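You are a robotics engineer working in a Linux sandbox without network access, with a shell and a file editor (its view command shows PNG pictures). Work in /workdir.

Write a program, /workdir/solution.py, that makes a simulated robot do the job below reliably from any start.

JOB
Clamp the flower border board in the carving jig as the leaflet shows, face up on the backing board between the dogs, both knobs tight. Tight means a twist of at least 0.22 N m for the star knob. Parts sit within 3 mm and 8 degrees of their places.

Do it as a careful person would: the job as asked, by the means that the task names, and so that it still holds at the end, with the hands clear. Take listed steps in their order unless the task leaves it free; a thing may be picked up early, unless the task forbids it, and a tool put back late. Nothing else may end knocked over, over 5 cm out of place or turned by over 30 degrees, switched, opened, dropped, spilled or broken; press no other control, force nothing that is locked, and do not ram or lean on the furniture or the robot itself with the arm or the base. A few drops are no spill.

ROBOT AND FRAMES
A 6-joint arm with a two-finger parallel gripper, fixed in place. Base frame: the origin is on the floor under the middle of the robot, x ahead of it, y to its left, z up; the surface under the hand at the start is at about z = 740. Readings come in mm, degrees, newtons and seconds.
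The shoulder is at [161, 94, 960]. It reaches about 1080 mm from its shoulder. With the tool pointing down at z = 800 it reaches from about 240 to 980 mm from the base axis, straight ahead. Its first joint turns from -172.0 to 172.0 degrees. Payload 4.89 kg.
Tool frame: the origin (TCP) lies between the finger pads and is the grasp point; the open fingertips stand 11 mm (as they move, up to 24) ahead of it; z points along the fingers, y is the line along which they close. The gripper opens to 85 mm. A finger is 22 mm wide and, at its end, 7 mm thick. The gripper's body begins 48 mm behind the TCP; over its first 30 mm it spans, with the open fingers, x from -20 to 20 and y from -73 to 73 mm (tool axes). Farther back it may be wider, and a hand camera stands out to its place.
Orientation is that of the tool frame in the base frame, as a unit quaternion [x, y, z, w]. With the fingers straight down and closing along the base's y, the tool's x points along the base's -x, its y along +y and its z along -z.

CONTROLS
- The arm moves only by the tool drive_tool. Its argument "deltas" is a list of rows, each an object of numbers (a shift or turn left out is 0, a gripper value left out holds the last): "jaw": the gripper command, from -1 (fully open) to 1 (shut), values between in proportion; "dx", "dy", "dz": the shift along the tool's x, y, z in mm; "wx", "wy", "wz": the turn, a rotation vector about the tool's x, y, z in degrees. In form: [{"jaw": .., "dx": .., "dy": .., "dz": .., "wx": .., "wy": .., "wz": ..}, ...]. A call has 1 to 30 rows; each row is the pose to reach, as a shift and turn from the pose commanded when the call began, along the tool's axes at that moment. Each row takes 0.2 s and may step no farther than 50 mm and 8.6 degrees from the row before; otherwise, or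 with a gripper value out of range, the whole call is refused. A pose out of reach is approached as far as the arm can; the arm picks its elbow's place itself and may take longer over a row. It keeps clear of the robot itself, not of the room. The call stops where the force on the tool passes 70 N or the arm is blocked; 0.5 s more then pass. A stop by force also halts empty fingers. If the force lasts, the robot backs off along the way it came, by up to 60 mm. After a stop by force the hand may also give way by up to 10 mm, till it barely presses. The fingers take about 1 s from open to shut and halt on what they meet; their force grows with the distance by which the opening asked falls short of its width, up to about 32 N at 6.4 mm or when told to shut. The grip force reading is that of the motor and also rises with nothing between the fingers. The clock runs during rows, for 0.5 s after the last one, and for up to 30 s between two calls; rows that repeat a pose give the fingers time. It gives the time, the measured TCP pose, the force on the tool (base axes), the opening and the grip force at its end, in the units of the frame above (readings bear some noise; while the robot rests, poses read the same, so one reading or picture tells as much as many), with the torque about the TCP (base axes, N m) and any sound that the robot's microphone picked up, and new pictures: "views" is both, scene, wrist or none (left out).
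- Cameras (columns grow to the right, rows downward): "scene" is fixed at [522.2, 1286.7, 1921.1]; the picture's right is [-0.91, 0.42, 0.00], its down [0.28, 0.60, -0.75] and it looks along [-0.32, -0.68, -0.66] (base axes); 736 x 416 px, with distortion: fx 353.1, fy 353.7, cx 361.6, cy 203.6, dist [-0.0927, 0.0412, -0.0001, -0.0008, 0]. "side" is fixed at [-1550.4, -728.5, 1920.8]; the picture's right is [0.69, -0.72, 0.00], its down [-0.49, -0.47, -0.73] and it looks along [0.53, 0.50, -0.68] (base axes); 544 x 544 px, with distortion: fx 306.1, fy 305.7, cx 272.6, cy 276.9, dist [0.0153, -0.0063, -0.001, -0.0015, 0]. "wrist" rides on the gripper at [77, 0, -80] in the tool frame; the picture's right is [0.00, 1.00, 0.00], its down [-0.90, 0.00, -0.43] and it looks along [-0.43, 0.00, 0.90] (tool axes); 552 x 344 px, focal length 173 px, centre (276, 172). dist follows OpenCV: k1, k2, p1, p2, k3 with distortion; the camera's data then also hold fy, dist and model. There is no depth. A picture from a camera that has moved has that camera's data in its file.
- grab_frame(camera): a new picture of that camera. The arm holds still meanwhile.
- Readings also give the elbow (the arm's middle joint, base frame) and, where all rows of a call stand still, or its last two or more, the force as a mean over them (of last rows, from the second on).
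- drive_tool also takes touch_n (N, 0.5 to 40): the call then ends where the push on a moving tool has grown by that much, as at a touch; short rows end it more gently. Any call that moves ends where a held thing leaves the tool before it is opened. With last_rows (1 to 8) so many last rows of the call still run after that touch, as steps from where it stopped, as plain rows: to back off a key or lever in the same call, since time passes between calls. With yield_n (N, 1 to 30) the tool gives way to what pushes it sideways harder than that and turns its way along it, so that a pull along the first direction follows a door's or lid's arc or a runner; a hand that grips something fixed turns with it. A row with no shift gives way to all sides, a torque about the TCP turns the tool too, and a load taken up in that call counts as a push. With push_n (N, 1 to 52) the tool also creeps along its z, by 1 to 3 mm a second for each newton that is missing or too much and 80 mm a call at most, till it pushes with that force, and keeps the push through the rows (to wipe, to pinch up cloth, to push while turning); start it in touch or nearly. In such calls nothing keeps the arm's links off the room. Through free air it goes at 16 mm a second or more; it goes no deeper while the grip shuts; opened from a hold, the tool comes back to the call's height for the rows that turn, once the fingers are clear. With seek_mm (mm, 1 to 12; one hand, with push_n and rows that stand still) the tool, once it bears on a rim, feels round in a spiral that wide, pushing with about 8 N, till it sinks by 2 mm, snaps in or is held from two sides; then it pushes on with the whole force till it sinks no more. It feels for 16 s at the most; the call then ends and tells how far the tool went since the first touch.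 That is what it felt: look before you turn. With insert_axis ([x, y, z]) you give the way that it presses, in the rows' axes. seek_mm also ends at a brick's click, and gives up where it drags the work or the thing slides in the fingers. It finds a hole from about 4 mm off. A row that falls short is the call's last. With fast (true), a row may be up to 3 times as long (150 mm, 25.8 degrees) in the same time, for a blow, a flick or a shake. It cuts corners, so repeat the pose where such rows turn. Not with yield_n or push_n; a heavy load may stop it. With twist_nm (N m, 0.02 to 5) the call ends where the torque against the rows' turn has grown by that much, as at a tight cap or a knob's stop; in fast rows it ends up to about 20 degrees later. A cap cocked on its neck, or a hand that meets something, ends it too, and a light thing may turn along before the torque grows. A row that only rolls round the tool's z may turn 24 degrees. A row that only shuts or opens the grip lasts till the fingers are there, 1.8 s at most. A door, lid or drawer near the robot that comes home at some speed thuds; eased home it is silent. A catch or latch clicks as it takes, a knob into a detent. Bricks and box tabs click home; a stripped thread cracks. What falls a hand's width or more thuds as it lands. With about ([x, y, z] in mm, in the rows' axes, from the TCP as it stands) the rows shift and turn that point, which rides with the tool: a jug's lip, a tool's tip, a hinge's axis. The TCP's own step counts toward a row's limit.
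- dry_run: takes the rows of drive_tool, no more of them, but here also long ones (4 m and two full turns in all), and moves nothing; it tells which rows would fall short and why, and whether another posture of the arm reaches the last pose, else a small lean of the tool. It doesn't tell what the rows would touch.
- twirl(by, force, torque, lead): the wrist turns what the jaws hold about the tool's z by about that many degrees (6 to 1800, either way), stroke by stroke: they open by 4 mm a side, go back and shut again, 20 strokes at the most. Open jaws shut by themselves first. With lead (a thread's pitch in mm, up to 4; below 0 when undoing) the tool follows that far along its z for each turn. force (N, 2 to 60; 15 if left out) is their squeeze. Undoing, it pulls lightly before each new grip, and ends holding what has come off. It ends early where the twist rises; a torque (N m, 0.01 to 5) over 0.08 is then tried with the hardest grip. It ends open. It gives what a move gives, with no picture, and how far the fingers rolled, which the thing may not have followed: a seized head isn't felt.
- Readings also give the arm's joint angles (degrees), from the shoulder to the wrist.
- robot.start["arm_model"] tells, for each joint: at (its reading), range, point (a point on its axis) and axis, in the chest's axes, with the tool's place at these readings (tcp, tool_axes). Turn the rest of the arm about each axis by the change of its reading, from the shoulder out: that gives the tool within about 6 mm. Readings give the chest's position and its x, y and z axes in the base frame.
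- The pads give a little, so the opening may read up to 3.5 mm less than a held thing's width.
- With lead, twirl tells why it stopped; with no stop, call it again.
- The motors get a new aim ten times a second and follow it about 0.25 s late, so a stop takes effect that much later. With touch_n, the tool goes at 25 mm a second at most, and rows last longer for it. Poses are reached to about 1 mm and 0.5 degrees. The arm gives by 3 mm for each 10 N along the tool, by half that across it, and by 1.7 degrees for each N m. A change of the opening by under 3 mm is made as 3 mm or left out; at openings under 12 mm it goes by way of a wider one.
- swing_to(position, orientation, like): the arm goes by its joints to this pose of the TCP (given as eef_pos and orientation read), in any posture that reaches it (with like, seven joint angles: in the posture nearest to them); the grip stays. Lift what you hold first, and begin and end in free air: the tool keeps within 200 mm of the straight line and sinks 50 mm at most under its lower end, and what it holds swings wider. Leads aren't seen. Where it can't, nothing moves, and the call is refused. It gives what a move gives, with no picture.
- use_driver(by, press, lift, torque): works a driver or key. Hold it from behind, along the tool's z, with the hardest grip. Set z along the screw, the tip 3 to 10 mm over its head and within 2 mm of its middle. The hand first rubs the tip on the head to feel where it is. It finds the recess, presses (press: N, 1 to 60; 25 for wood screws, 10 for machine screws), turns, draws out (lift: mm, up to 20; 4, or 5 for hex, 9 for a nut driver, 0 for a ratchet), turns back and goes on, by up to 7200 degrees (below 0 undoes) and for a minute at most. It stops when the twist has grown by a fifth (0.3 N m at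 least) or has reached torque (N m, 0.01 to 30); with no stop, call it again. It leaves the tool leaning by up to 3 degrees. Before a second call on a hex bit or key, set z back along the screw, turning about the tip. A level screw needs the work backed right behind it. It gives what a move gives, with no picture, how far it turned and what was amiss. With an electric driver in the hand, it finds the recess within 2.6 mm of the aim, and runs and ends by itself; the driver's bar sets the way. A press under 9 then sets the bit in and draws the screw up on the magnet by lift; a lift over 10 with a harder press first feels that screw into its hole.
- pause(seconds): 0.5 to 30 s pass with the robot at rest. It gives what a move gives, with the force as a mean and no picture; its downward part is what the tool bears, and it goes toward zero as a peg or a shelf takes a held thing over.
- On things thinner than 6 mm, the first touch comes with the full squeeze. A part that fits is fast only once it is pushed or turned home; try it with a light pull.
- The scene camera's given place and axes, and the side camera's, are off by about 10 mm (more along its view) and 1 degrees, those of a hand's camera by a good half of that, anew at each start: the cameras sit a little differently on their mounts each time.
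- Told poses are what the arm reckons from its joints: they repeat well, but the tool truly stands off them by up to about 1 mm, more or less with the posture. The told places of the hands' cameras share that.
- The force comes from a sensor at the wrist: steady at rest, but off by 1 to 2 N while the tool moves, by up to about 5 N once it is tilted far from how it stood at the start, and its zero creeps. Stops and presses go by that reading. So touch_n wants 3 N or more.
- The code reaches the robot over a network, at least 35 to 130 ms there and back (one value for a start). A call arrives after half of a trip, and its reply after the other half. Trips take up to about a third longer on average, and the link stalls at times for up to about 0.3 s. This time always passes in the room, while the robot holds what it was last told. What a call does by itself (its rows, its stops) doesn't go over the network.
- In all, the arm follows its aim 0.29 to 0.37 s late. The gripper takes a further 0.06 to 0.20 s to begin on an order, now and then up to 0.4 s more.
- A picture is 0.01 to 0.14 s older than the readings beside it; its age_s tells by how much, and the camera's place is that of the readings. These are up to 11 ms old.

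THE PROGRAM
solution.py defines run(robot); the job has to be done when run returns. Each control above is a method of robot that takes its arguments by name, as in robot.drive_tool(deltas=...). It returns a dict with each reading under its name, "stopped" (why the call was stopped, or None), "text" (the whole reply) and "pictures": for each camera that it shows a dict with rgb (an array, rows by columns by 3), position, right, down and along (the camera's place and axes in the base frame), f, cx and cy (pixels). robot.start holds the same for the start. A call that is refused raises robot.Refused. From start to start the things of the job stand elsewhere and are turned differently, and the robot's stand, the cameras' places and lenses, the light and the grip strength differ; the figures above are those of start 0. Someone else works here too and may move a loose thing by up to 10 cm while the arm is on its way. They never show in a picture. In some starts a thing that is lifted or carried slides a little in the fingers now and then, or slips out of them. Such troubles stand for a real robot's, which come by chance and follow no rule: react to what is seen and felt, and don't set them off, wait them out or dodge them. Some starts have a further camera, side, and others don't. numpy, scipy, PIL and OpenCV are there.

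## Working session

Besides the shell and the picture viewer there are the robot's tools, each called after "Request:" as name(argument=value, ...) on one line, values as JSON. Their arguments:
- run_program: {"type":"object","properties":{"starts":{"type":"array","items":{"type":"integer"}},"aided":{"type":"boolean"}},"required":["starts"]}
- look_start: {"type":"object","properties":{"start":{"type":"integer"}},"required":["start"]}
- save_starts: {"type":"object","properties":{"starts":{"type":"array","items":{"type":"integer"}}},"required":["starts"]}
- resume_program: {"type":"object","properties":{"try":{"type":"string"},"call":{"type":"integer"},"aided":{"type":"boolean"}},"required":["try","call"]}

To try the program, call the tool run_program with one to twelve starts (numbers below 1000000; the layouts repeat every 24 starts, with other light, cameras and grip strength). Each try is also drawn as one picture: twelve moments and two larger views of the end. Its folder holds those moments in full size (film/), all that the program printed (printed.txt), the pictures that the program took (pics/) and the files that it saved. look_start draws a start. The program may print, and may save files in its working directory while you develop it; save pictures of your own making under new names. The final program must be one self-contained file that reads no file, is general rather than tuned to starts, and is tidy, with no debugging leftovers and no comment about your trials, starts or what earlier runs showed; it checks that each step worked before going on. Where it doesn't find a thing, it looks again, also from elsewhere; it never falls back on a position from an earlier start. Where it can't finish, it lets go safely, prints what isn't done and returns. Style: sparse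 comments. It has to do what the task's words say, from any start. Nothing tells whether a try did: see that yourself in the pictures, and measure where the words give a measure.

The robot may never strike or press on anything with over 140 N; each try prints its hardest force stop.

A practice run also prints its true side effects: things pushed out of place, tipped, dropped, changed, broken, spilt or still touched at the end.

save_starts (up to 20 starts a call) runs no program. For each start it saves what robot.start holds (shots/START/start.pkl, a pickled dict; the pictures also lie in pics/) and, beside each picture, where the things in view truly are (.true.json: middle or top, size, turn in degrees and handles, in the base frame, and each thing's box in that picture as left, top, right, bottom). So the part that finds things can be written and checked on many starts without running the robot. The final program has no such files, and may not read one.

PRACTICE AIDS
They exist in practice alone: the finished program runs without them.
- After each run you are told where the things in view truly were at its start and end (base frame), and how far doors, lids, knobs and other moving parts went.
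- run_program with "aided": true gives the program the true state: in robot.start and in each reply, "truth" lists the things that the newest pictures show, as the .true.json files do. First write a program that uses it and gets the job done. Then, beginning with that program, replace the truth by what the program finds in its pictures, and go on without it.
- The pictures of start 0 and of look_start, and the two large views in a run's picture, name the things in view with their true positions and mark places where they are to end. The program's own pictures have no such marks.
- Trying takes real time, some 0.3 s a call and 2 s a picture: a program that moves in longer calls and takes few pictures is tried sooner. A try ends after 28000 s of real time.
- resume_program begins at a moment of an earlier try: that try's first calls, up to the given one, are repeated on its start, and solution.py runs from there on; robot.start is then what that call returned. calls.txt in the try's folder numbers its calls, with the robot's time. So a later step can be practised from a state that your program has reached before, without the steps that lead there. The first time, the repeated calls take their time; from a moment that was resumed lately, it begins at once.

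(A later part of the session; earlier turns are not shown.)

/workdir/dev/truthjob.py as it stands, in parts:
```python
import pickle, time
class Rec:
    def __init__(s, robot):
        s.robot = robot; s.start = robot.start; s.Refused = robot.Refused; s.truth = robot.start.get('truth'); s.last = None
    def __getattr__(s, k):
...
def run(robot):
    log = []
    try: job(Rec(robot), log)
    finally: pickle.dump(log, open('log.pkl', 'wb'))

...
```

Request:
run_program(starts=[8], aided=true)

```text
start 8: the program ran to its end; ended at 274 s after 207 calls; force stops 0; side effects: none; picture: runs/011_start8/film.png
truly, at the start (base frame, mm): pale backing board middle [786.0, -57.0, 748.0], turned 29.0 degrees; flower border board middle [556.0, -313.0, 750.0], turned -122.0 degrees; bench dog middle [906.0, -60.0, 771.0], turned 45.0 degrees; bench dog middle [944.0, -98.0, 771.0], turned 45.0 degrees; bench dog middle [982.0, -136.0, 771.0], turned 45.0 degrees; bench dog middle [1020.0, -175.0, 771.0], turned 45.0 degrees; clamp bar middle [657.0, -565.0, 748.0], turned -4.0 degrees; clamp bar middle [576.0, -450.0, 748.0], turned -62.0 degrees; star knob middle [622.0, -405.0, 751.0], turned 22.0 degrees; star knob middle [699.0, -467.0, 751.0], turned 158.0 degrees; short petal middle [480.0, -685.0, 748.0], turned -143.0 degrees; long petal middle [420.0, -745.0, 748.0], turned -137.0 degrees
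truly, at the end (base frame, mm): pale backing board middle [802.0, -265.0, 774.0], turned 45.0 degrees; flower border board middle [802.0, -265.0, 792.0], turned -135.0 degrees; bench dog middle [727.0, -282.0, 771.0], turned 45.0 degrees; bench dog middle [819.0, -190.0, 771.0], turned 45.0 degrees; bench dog middle [785.0, -340.0, 771.0], turned 45.0 degrees; bench dog middle [877.0, -248.0, 771.0], turned 45.0 degrees; clamp bar middle [718.0, -348.0, 810.0], turned 45.0 degrees; clamp bar middle [885.0, -182.0, 810.0], turned -135.0 degrees; star knob middle [885.0, -181.0, 836.0], turned 46.0 degrees; star knob middle [718.0, -348.0, 836.0], turned 165.0 degrees; short petal middle [480.0, -685.0, 748.0], turned -143.0 degrees; carving jig leaflet middle [974.0, -452.0, 873.0], turned -137.0 degrees; long petal middle [526.0, -731.0, 748.0], turned 57.0 degrees; short petal middle [572.0, -777.0, 748.0], turned -124.0 degrees; long petal middle [420.0, -745.0, 748.0], turned -137.0 degrees
stop None
cal [8, 8, 8, 4, 8, 8] [ 801.8 -264.7  765.7] 45.12 [ 3.36  1.32  2.91  0.33  0.36 -0.25] 0.12
dogs [[218.5, 70.6, 5.3], [218.4, 16.9, 5.3], [218.3, -36.8, 5.3], [217.5, -91.3, 5.3]]
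bench dog [219.  71.   5.] tilt 0 t 44.9 plan 0.6
    left 0.2 -> 0.2
bench dog [218.  17.   5.] tilt -12 t 67.5 plan 0.3
    left 0.2 -> 0.2
bench dog [218. -37.   5.] tilt -12 t 88.7 plan 0.1
      > drive_tool 110.4 ['the tool went since the first touch: [-0.4, -0.2, -18.7]', 'stopped in row 3: it sank and bears again, or is held from two sides; the commanded pose is now the measured one']
    left 18.8 -> 0.3
bench dog [218. -91.   5.] tilt -28 t 113.0 plan 0.3
    left 0.2 -> 0.2
pale backing board [136. 158. -18.] tilt 0 t 133.2 plan 0.0
    left 0.5 -> 0.5
flower border board [-208.  140.  -16.] tilt 0 t 159.7 plan 0.0
    left 0.2 -> 0.2
clamp bar [-291.   29.  -18.] tilt 0 t 184.3 plan 0.0
    left -0.0 -> -0.0
clamp bar [-315. -109.  -18.] tilt 0 t 205.7 plan 0.0
    left 0.3 -> 0.3
star knob [-226.   28.  -15.] tilt 0 t 228.1 plan 0.2
    left 0.8 -> 0.8
star knob [-216.  -70.  -15.] tilt 0 t 249.2 plan 0.1
    left 0.8 -> 0.8
```

```bash
cd /workdir; cat runs/011_start8/printed.txt | cut -c1-250 | head -40
```

```text
stop None
cal [8, 8, 8, 4, 8, 8] [ 801.8 -264.7  765.7] 45.12 [ 3.36  1.32  2.91  0.33  0.36 -0.25] 0.12
dogs [[218.5, 70.6, 5.3], [218.4, 16.9, 5.3], [218.3, -36.8, 5.3], [217.5, -91.3, 5.3]]
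bench dog [219.  71.   5.] tilt 0 t 44.9 plan 0.6
    left 0.2 -> 0.2
bench dog [218.  17.   5.] tilt -12 t 67.5 plan 0.3
    left 0.2 -> 0.2
bench dog [218. -37.   5.] tilt -12 t 88.7 plan 0.1
      > drive_tool 110.4 ['the tool went since the first touch: [-0.4, -0.2, -18.7]', 'stopped in row 3: it sank and bears again, or is held from two sides; the commanded pose is now the measured one']
    left 18.8 -> 0.3
bench dog [218. -91.   5.] tilt -28 t 113.0 plan 0.3
    left 0.2 -> 0.2
pale backing board [136. 158. -18.] tilt 0 t 133.2 plan 0.0
    left 0.5 -> 0.5
flower border board [-208.  140.  -16.] tilt 0 t 159.7 plan 0.0
    left 0.2 -> 0.2
clamp bar [-291.   29.  -18.] tilt 0 t 184.3 plan 0.0
    left -0.0 -> -0.0
clamp bar [-315. -109.  -18.] tilt 0 t 205.7 plan 0.0
    left 0.3 -> 0.3
star knob [-226.   28.  -15.] tilt 0 t 228.1 plan 0.2
    left 0.8 -> 0.8
star knob [-216.  -70.  -15.] tilt 0 t 249.2 plan 0.1
    left 0.8 -> 0.8
```

```bash
cd /workdir; python3 - <<'EOF'
s=open('dev/truthjob.py').read()
s=s.replace("import pickle, time\n","import pickle, time\nOUT = []\ndef print(*a): OUT.append(' '.join(map(str, a)))\n")
s=s.replace("finally: pickle.dump(log, open('log.pkl', 'wb'))","finally: pickle.dump(log, open('log.pkl', 'wb')); open('out.txt', 'w').write('\\n'.join(OUT) + '\\n')")
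open('dev/truthjob.py','w').write(s)
EOF
cat src/a_head.py src/b_view.py src/c_arm.py src/d_model.py dev/truthjob.py > solution.py; df -h /workdir | tail -1; du -sh runs/011_start8
```

```text
/dev/vda        252G  1.7G   80G   3% /
73M	runs/011_start8
```

Request:
run_program(starts=[1,2,3,4,5,6,7,9,10,11,19,23], aided=true)

```text
start 1: the program ran to its end; ended at 306 s after 219 calls; force stops 0; side effects: none; picture: runs/012_start1/film.png
truly, at the start (base frame, mm): pale backing board middle [683.0, 35.0, 748.0], turned -133.0 degrees; flower border board middle [457.0, -225.0, 750.0], turned -136.0 degrees; bench dog middle [800.0, 46.0, 771.0], turned 45.0 degrees; bench dog middle [838.0, 8.0, 771.0], turned 45.0 degrees; bench dog middle [876.0, -31.0, 771.0], turned 45.0 degrees; bench dog middle [914.0, -69.0, 771.0], turned 45.0 degrees; clamp bar middle [760.0, -340.0, 748.0], turned 113.0 degrees; clamp bar middle [520.0, -355.0, 748.0], turned 135.0 degrees; star knob middle [600.0, -324.0, 751.0], turned 67.0 degrees; star knob middle [677.0, -436.0, 751.0], turned 57.0 degrees
truly, at the end (base frame, mm): pale backing board middle [696.0, -158.0, 774.0], turned -134.0 degrees; flower border board middle [697.0, -158.0, 792.0], turned -135.0 degrees; bench dog middle [621.0, -176.0, 771.0], turned 45.0 degrees; bench dog middle [713.0, -83.0, 771.0], turned 45.0 degrees; bench dog middle [679.0, -234.0, 771.0], turned 46.0 degrees; bench dog middle [771.0, -142.0, 771.0], turned 45.0 degrees; clamp bar middle [613.0, -242.0, 810.0], turned 45.0 degrees; clamp bar middle [779.0, -76.0, 810.0], turned 45.0 degrees; star knob middle [779.0, -75.0, 836.0], turned 43.0 degrees; star knob middle [612.0, -242.0, 836.0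], turned 45.0 degrees; short petal middle [374.0, -579.0, 748.0], turned -143.0 degrees; long petal middle [420.0, -625.0, 748.0], turned 57.0 degrees; short petal middle [466.0, -671.0, 748.0], turned -124.0 degrees; carving jig leaflet middle [905.0, -429.0, 873.0], turned -135.0 degrees; long petal middle [314.0, -639.0, 748.0], turned -137.0 degrees

start 2: the program ran to its end; ended at 780 s after 484 calls; force stops 0; side effects: none; picture: runs/012_start2/film.png
truly, at the start (base frame, mm): pale backing board middle [582.0, 53.0, 748.0], turned -140.0 degrees; flower border board middle [435.0, -171.0, 750.0], turned -130.0 degrees; bench dog middle [729.0, 46.0, 771.0], turned 45.0 degrees; bench dog middle [767.0, 8.0, 771.0], turned 45.0 degrees; bench dog middle [805.0, -30.0, 771.0], turned 45.0 degrees; bench dog middle [844.0, -69.0, 771.0], turned 45.0 degrees; clamp bar middle [376.0, -403.0, 748.0], turned 68.0 degrees; clamp bar middle [433.0, -296.0, 748.0], turned -72.0 degrees; star knob middle [523.0, -327.0, 751.0], turned 47.0 degrees; star knob middle [571.0, -392.0, 751.0], turned 68.0 degrees; short petal middle [303.0, -579.0, 748.0], turned -143.0 degrees; long petal middle [349.0, -625.0, 748.0], turned 57.0 degrees; short petal middle [395.0, -671.0, 748.0], turned -124.0 degrees; long petal middle [243.0, -639.0, 748.0], turned -137.0 degrees; short petal middle [289.0, -685.0, 748.0], turned 50.0 degrees; long petal middle [335.0, -731.0, 748.0], turned 42.0 degrees
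truly, at the end (base frame, mm): pale backing board middle [633.0, -146.0, 809.0], turned -136.0 degrees; flower border board middle [435.0, -171.0, 750.0], turned -130.0 degrees; bench dog middle [690.0, -307.0, 752.0], turned -18.0 degrees; bench dog middle [752.0, -269.0, 752.0], turned 71.0 degrees; bench dog middle [710.0, -131.0, 791.0], turned 45.0 degrees; bench dog middle [844.0, -69.0, 771.0], turned 45.0 degrees; clamp bar middle [376.0, -403.0, 748.0], turned 68.0 degrees; clamp bar middle [433.0, -296.0, 748.0], turned -72.0 degrees; star knob middle [591.0, -375.0, 755.0], turned 109.0 degrees; star knob middle [587.0, -287.0, 777.0], turned 3.0 degrees; short petal middle [303.0, -579.0, 748.0], turned -143.0 degrees; carving jig leaflet middle [795.0, -428.0, 873.0], turned -131.0 degrees; long petal middle [349.0, -625.0, 748.0], turned 57.0 degrees; short petal middle [395.0, -671.0, 748.0], turned -124.0 degrees

start 3: the program ran to its end; ended at 1004 s after 570 calls; force stops 0; side effects: none; picture: runs/012_start3/film.png
truly, at the start (base frame, mm): pale backing board middle [731.0, 47.0, 748.0], turned -147.0 degrees; flower border board middle [526.0, -211.0, 750.0], turned -131.0 degrees; bench dog middle [870.0, 46.0, 771.0], turned 45.0 degrees; bench dog middle [909.0, 8.0, 771.0], turned 45.0 degrees; bench dog middle [947.0, -31.0, 771.0], turned 45.0 degrees; bench dog middle [985.0, -69.0, 771.0], turned 45.0 degrees; clamp bar middle [760.0, -353.0, 748.0], turned -175.0 degrees; clamp bar middle [914.0, -205.0, 748.0], turned 24.0 degrees; star knob middle [585.0, -270.0, 751.0], turned 62.0 degrees; star knob middle [648.0, -382.0, 751.0], turned 41.0 degrees
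truly, at the end (base frame, mm): pale backing board middle [765.0, -160.0, 774.0], turned -135.0 degrees; flower border board middle [772.0, -163.0, 792.0], turned -135.0 degrees; bench dog middle [781.0, -326.0, 752.0], turned -61.0 degrees; bench dog middle [835.0, -389.0, 752.0], turned 113.0 degrees; bench dog middle [839.0, -155.0, 791.0], turned 25.0 degrees; bench dog middle [985.0, -69.0, 771.0], turned 45.0 degrees; clamp bar middle [760.0, -360.0, 748.0], turned 171.0 degrees; clamp bar middle [914.0, -205.0, 748.0], turned 24.0 degrees; star knob middle [826.0, -94.0, 813.0], turned 79.0 degrees; star knob middle [648.0, -382.0, 751.0], turned 41.0 degrees; short petal middle [445.0, -579.0, 748.0], turned -143.0 degrees; long petal middle [491.0, -625.0, 748.0], turned 57.0 degrees; short petal middle [537.0, -671.0, 748.0], turned -124.0 degrees; long petal middle [385.0, -639.0, 748.0], turned -137.0 degrees; carving jig leaflet middle [953.0, -451.0, 873.0], turned -154.0 degrees

start 4: the program ran to its end; ended at 853 s after 476 calls; force stops 0; side effects: jg knob2 on the floor; picture: runs/012_start4/film.png
truly, at the start (base frame, mm): pale backing board middle [775.0, 40.0, 748.0], turned 59.0 degrees; flower border board middle [593.0, -153.0, 750.0], turned -122.0 degrees; bench dog middle [906.0, 11.0, 771.0], turned 45.0 degrees; bench dog middle [944.0, -28.0, 771.0], turned 45.0 degrees; bench dog middle [982.0, -66.0, 771.0], turned 45.0 degrees; bench dog middle [1020.0, -104.0, 771.0], turned 45.0 degrees; clamp bar middle [566.0, -412.0, 748.0], turned -56.0 degrees; clamp bar middle [884.0, -313.0, 748.0], turned 175.0 degrees; star knob middle [650.0, -340.0, 751.0], turned 14.0 degrees; star knob middle [835.0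, -383.0, 751.0], turned -53.0 degrees
truly, at the end (base frame, mm):

start 5: the program ran to its end; ended at 277 s after 206 calls; force stops 0; side effects: none; picture: runs/012_start5/film.png
truly, at the start (base frame, mm): pale backing board middle [692.0, 8.0, 748.0], turned -129.0 degrees; flower border board middle [511.0, -202.0, 750.0], turned -141.0 degrees; bench dog middle [835.0, 11.0, 771.0], turned 45.0 degrees; bench dog middle [873.0, -28.0, 771.0], turned 45.0 degrees; bench dog middle [911.0, -66.0, 771.0], turned 45.0 degrees; bench dog middle [950.0, -104.0, 771.0], turned 45.0 degrees; clamp bar middle [692.0, -534.0, 748.0], turned 61.0 degrees; clamp bar middle [460.0, -385.0, 748.0], turned 118.0 degrees; star knob middle [685.0, -400.0, 751.0], turned 15.0 degrees; star knob middle [607.0, -385.0, 751.0], turned 22.0 degrees
truly, at the end (base frame, mm): pale backing board middle [730.0, -194.0, 774.0], turned -135.0 degrees; flower border board middle [730.0, -194.0, 792.0], turned -135.0 degrees; bench dog middle [656.0, -211.0, 771.0], turned 45.0 degrees; bench dog middle [749.0, -119.0, 771.0], turned 46.0 degrees; bench dog middle [714.0, -269.0, 771.0], turned 45.0 degrees; bench dog middle [806.0, -177.0, 771.0], turned 45.0 degrees; clamp bar middle [647.0, -278.0, 810.0], turned 45.0 degrees; clamp bar middle [814.0, -110.0, 810.0], turned 45.0 degrees; star knob middle [648.0, -277.0, 836.0], turned -15.0 degrees; star knob middle [815.0, -110.0, 836.0], turned 45.0 degrees; short petal middle [409.0, -614.0, 748.0], turned -143.0 degrees; long petal middle [455.0, -660.0, 748.0], turned 57.0 degrees; short petal middle [501.0, -706.0, 748.0], turned -124.0 degrees; long petal middle [349.0, -675.0, 748.0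], turned -137.0 degrees

start 6: the program ran to its end; ended at 309 s after 217 calls; force stops 0; side effects: none; picture: runs/012_start6/film.png
truly, at the start (base frame, mm): pale backing board middle [702.0, 36.0, 748.0], turned 66.0 degrees; flower border board middle [545.0, -163.0, 750.0], turned 44.0 degrees; bench dog middle [835.0, 10.0, 771.0], turned 45.0 degrees; bench dog middle [873.0, -28.0, 771.0], turned 45.0 degrees; bench dog middle [911.0, -66.0, 771.0], turned 45.0 degrees; bench dog middle [950.0, -104.0, 771.0], turned 45.0 degrees; clamp bar middle [375.0, -316.0, 748.0], turned -40.0 degrees; clamp bar middle [580.0, -348.0, 748.0], turned 15.0 degrees; star knob middle [730.0, -379.0, 751.0], turned 79.0 degrees; star knob middle [549.0, -421.0, 751.0], turned 75.0 degrees
truly, at the end (base frame, mm): pale backing board middle [731.0, -193.0, 774.0], turned 45.0 degrees; flower border board middle [730.0, -195.0, 792.0], turned -135.0 degrees; bench dog middle [656.0, -211.0, 771.0], turned 45.0 degrees; bench dog middle [748.0, -118.0, 771.0], turned 45.0 degrees; bench dog middle [714.0, -269.0, 771.0], turned 38.0 degrees; bench dog middle [806.0, -177.0, 771.0], turned 45.0 degrees; clamp bar middle [815.0, -111.0, 810.0], turned 45.0 degrees; clamp bar middle [647.0, -277.0, 810.0], turned 45.0 degrees; star knob middle [648.0, -277.0, 836.0], turned 105.0 degrees; star knob middle [815.0, -110.0, 836.0], turned 105.0 degrees; short petal middle [409.0, -615.0, 748.0], turned -143.0 degrees; long petal middle [455.0, -661.0, 748.0], turned 57.0 degrees; short petal middle [501.0, -707.0, 748.0], turned -124.0 degrees; long petal middle [349.0, -675.0, 748.0], turned -137.0 degrees

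start 7: the program ran to its end; ended at 688 s after 389 calls; force stops 0; side effects: none; picture: runs/012_start7/film.png
truly, at the start (base frame, mm): pale backing board middle [648.0, 24.0, 748.0], turned -125.0 degrees; flower border board middle [505.0, -174.0, 750.0], turned -133.0 degrees; bench dog middle [800.0, 46.0, 771.0], turned 45.0 degrees; bench dog middle [838.0, 8.0, 771.0], turned 45.0 degrees; bench dog middle [876.0, -30.0, 771.0], turned 45.0 degrees; bench dog middle [914.0, -69.0, 771.0], turned 45.0 degrees; clamp bar middle [444.0, -436.0, 748.0], turned 61.0 degrees; clamp bar middle [475.0, -346.0, 748.0], turned -151.0 degrees; star knob middle [566.0, -361.0, 751.0], turned -39.0 degrees; star knob middle [620.0, -412.0, 751.0], turned -32.0 degrees; carving jig leaflet middle [830.0, -402.0, 873.0], turned -133.0 degrees; short petal middle [374.0, -579.0, 748.0], turned -143.0 degrees; long petal middle [420.0, -625.0, 748.0], turned 57.0 degrees; short petal middle [466.0, -671.0, 748.0], turned -124.0 degrees
truly, at the end (base frame, mm):

start 9: the program ran to its end; ended at 779 s after 447 calls; force stops 0; side effects: none; picture: runs/012_start9/film.png
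truly, at the start (base frame, mm): pale backing board middle [709.0, 85.0, 748.0], turned 58.0 degrees; flower border board middle [540.0, -107.0, 750.0], turned -148.0 degrees; bench dog middle [835.0, 81.0, 771.0], turned 45.0 degrees; bench dog middle [873.0, 43.0, 771.0], turned 45.0 degrees; bench dog middle [911.0, 5.0, 771.0], turned 45.0 degrees; bench dog middle [950.0, -33.0, 771.0], turned 45.0 degrees; clamp bar middle [503.0, -367.0, 748.0], turned -56.0 degrees; clamp bar middle [451.0, -264.0, 748.0], turned 137.0 degrees; star knob middle [556.0, -267.0, 751.0], turned 18.0 degrees; star knob middle [662.0, -344.0, 751.0], turned -54.0 degrees
truly, at the end (base frame, mm): pale backing board middle [740.0, -142.0, 774.0], turned 55.0 degrees; flower border board middle [735.0, -126.0, 792.0], turned -131.0 degrees; bench dog middle [693.0, -264.0, 778.0], turned -115.0 degrees; bench dog middle [840.0, -281.0, 752.0], turned -64.0 degrees; bench dog middle [806.0, -121.0, 791.0], turned 44.0 degrees; bench dog middle [950.0, -33.0, 771.0], turned 45.0 degrees; clamp bar middle [503.0, -367.0, 748.0], turned -56.0 degrees; clamp bar middle [451.0, -264.0, 748.0], turned 137.0 degrees; star knob middle [770.0, -52.0, 817.0], turned 98.0 degrees; star knob middle [802.0, -69.0, 819.0], turned -47.0 degrees; short petal middle [409.0, -544.0, 748.0], turned -143.0 degrees; long petal middle [455.0, -590.0, 748.0], turned 57.0 degrees; short petal middle [501.0, -636.0, 748.0], turned -124.0 degrees; long petal middle [349.0, -604.0, 748.0], turned -137.0 degrees

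start 10: the program ran to its end; ended at 789 s after 438 calls; force stops 0; side effects: none; picture: runs/012_start10/film.png
truly, at the start (base frame, mm): pale backing board middle [381.0, -405.0, 748.0], turned -170.0 degrees; flower border board middle [102.0, -401.0, 750.0], turned -169.0 degrees; bench dog middle [498.0, -483.0, 771.0], turned 0.0 degrees; bench dog middle [498.0, -537.0, 771.0], turned 0.0 degrees; bench dog middle [498.0, -591.0, 771.0], turned 0.0 degrees; bench dog middle [498.0, -645.0, 771.0], turned 0.0 degrees; clamp bar middle [42.0, -508.0, 748.0], turned -44.0 degrees; clamp bar middle [303.0, -681.0, 748.0], turned 25.0 degrees; star knob middle [101.0, -605.0, 751.0], turned 74.0 degrees; star knob middle [28.0, -658.0, 751.0], turned -139.0 degrees; short petal middle [-245.0, -624.0, 748.0], turned 172.0 degrees; long petal middle [-245.0, -689.0, 748.0], turned 12.0 degrees; short petal middle [-245.0, -754.0, 748.0], turned -169.0 degrees; long petal middle [-330.0, -624.0, 748.0], turned 178.0 degrees; short petal middle [-330.0, -689.0, 748.0], turned 5.0 degrees; long petal middle [-245.0, -819.0, 748.0], turned 10.0 degrees
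truly, at the end (base frame, mm): pale backing board middle [276.0, -557.0, 789.0], turned -179.0 degrees; flower border board middle [284.0, -562.0, 806.0], turned -178.0 degrees; bench dog middle [206.0, -561.0, 778.0], turned 3.0 degrees; bench dog middle [145.0, -434.0, 752.0], turned 101.0 degrees; bench dog middle [333.0, -600.0, 791.0], turned -2.0 degrees; bench dog middle [498.0, -645.0, 771.0], turned 0.0 degrees; clamp bar middle [383.0, -555.0, 832.0], turned -1.0 degrees; clamp bar middle [146.0, -555.0, 831.0], turned -4.0 degrees; star knob middle [101.0, -605.0, 751.0], turned 74.0 degrees; star knob middle [28.0, -658.0, 751.0], turned -139.0 degrees; short petal middle [-245.0, -624.0, 748.0], turned 172.0 degrees; long petal middle [-245.0, -689.0, 748.0], turned 12.0 degrees; short petal middle [-245.0, -754.0, 748.0], turned -169.0 degrees; carving jig leaflet middle [220.0, -884.0, 873.0], turned 173.0 degrees; long petal middle [-330.0, -624.0, 748.0], turned 178.0 degrees

start 11: the program ran to its end; ended at 303 s after 216 calls; force stops 0; side effects: none; picture: runs/012_start11/film.png
truly, at the start (base frame, mm): pale backing board middle [756.0, -21.0, 748.0], turned -124.0 degrees; flower border board middle [564.0, -199.0, 750.0], turned -133.0 degrees; bench dog middle [870.0, -25.0, 771.0], turned 45.0 degrees; bench dog middle [909.0, -63.0, 771.0], turned 45.0 degrees; bench dog middle [947.0, -101.0, 771.0], turned 45.0 degrees; bench dog middle [985.0, -139.0, 771.0], turned 45.0 degrees; clamp bar middle [796.0, -446.0, 748.0], turned -123.0 degrees; clamp bar middle [923.0, -288.0, 748.0], turned 30.0 degrees; star knob middle [628.0, -359.0, 751.0], turned -128.0 degrees; star knob middle [680.0, -470.0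, 751.0], turned -112.0 degrees; short petal middle [445.0, -650.0, 748.0], turned -143.0 degrees; long petal middle [491.0, -696.0, 748.0], turned 57.0 degrees; long petal middle [385.0, -710.0, 748.0], turned -137.0 degrees
truly, at the end (base frame, mm): pale backing board middle [767.0, -228.0, 774.0], turned -135.0 degrees; flower border board middle [768.0, -229.0, 792.0], turned -135.0 degrees; bench dog middle [691.0, -246.0, 771.0], turned 46.0 degrees; bench dog middle [783.0, -154.0, 771.0], turned 45.0 degrees; bench dog middle [749.0, -304.0, 771.0], turned 45.0 degrees; bench dog middle [842.0, -212.0, 771.0], turned 45.0 degrees; clamp bar middle [683.0, -313.0, 810.0], turned -135.0 degrees; clamp bar middle [850.0, -145.0, 810.0], turned 45.0 degrees; star knob middle [850.0, -146.0, 836.0], turned -135.0 degrees; star knob middle [683.0, -313.0, 836.0], turned -134.0 degrees; short petal middle [445.0, -650.0, 748.0], turned -143.0 degrees; long petal middle [491.0, -696.0, 748.0], turned 57.0 degrees; short petal middle [537.0, -742.0, 748.0], turned -124.0 degrees; carving jig leaflet middle [976.0, -481.0, 873.0], turned -134.0 degrees; long petal middle [385.0, -710.0, 748.0], turned -137.0 degrees

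start 19: the program ran to its end; ended at 231 s after 170 calls; force stops 0; side effects: none; picture: runs/012_start19/film.png
truly, at the start (base frame, mm): pale backing board middle [507.0, 446.0, 748.0], turned -96.0 degrees; flower border board middle [512.0, 177.0, 750.0], turned -84.0 degrees; bench dog middle [583.0, 548.0, 771.0], turned 90.0 degrees; bench dog middle [637.0, 548.0, 771.0], turned 90.0 degrees; bench dog middle [691.0, 548.0, 771.0], turned 90.0 degrees; bench dog middle [745.0, 548.0, 771.0], turned 90.0 degrees; clamp bar middle [734.0, 76.0, 748.0], turned 132.0 degrees; clamp bar middle [582.0, -21.0, 748.0], turned 164.0 degrees; star knob middle [647.0, 149.0, 751.0], turned 88.0 degrees; star knob middle [810.0, 136.0, 751.0], turned -96.0 degrees
truly, at the end (base frame, mm): pale backing board middle [653.0, 329.0, 774.0], turned -90.0 degrees; flower border board middle [654.0, 330.0, 792.0], turned -90.0 degrees; bench dog middle [613.0, 265.0, 771.0], turned 80.0 degrees; bench dog middle [613.0, 395.0, 771.0], turned 100.0 degrees; bench dog middle [695.0, 265.0, 771.0], turned 91.0 degrees; bench dog middle [767.0, 512.0, 752.0], turned 61.0 degrees; clamp bar middle [655.0, 212.0, 810.0], turned 90.0 degrees; clamp bar middle [654.0, 448.0, 810.0], turned 90.0 degrees; star knob middle [647.0, 149.0, 751.0], turned 88.0 degrees; star knob middle [810.0, 136.0, 751.0], turned -96.0 degrees; short petal middle [724.0, -195.0, 748.0], turned -98.0 degrees; long petal middle [789.0, -195.0, 748.0], turned 102.0 degrees; carving jig leaflet middle [971.0, 249.0, 873.0], turned -91.0 degrees; short petal middle [854.0, -195.0, 748.0], turned -79.0 degrees; long petal middle [724.0, -280.0, 748.0], turned -92.0 degrees

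start 23: the program did not end by itself; ended at 57554 s after 60290 calls; force stops 0; side effects: none; picture: runs/012_start23/film.png
truly, at the start (base frame, mm): pale backing board middle [759.0, -98.0, 748.0], turned 51.0 degrees; flower border board middle [540.0, -317.0, 750.0], turned 49.0 degrees; bench dog middle [870.0, -95.0, 771.0], turned 45.0 degrees; bench dog middle [909.0, -134.0, 771.0], turned 45.0 degrees; bench dog middle [947.0, -172.0, 771.0], turned 45.0 degrees; bench dog middle [985.0, -210.0, 771.0], turned 45.0 degrees; clamp bar middle [566.0, -406.0, 748.0], turned -164.0 degrees; clamp bar middle [719.0, -519.0, 748.0], turned -152.0 degrees; star knob middle [653.0, -479.0, 751.0], turned 61.0 degrees; star knob middle [577.0, -508.0, 751.0], turned 27.0 degrees
truly, at the end (base frame, mm): pale backing board middle [759.0, -98.0, 748.0], turned 51.0 degrees; flower border board middle [540.0, -317.0, 750.0], turned 49.0 degrees; bench dog middle [870.0, -95.0, 771.0], turned 45.0 degrees; bench dog middle [909.0, -134.0, 771.0], turned 45.0 degrees; bench dog middle [947.0, -172.0, 771.0], turned 45.0 degrees; bench dog middle [985.0, -210.0, 771.0], turned 45.0 degrees; clamp bar middle [566.0, -406.0, 748.0], turned -164.0 degrees; clamp bar middle [719.0, -519.0, 748.0], turned -152.0 degrees; star knob middle [653.0, -479.0, 751.0], turned 61.0 degrees; star knob middle [577.0, -508.0, 751.0], turned 27.0 degrees
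```

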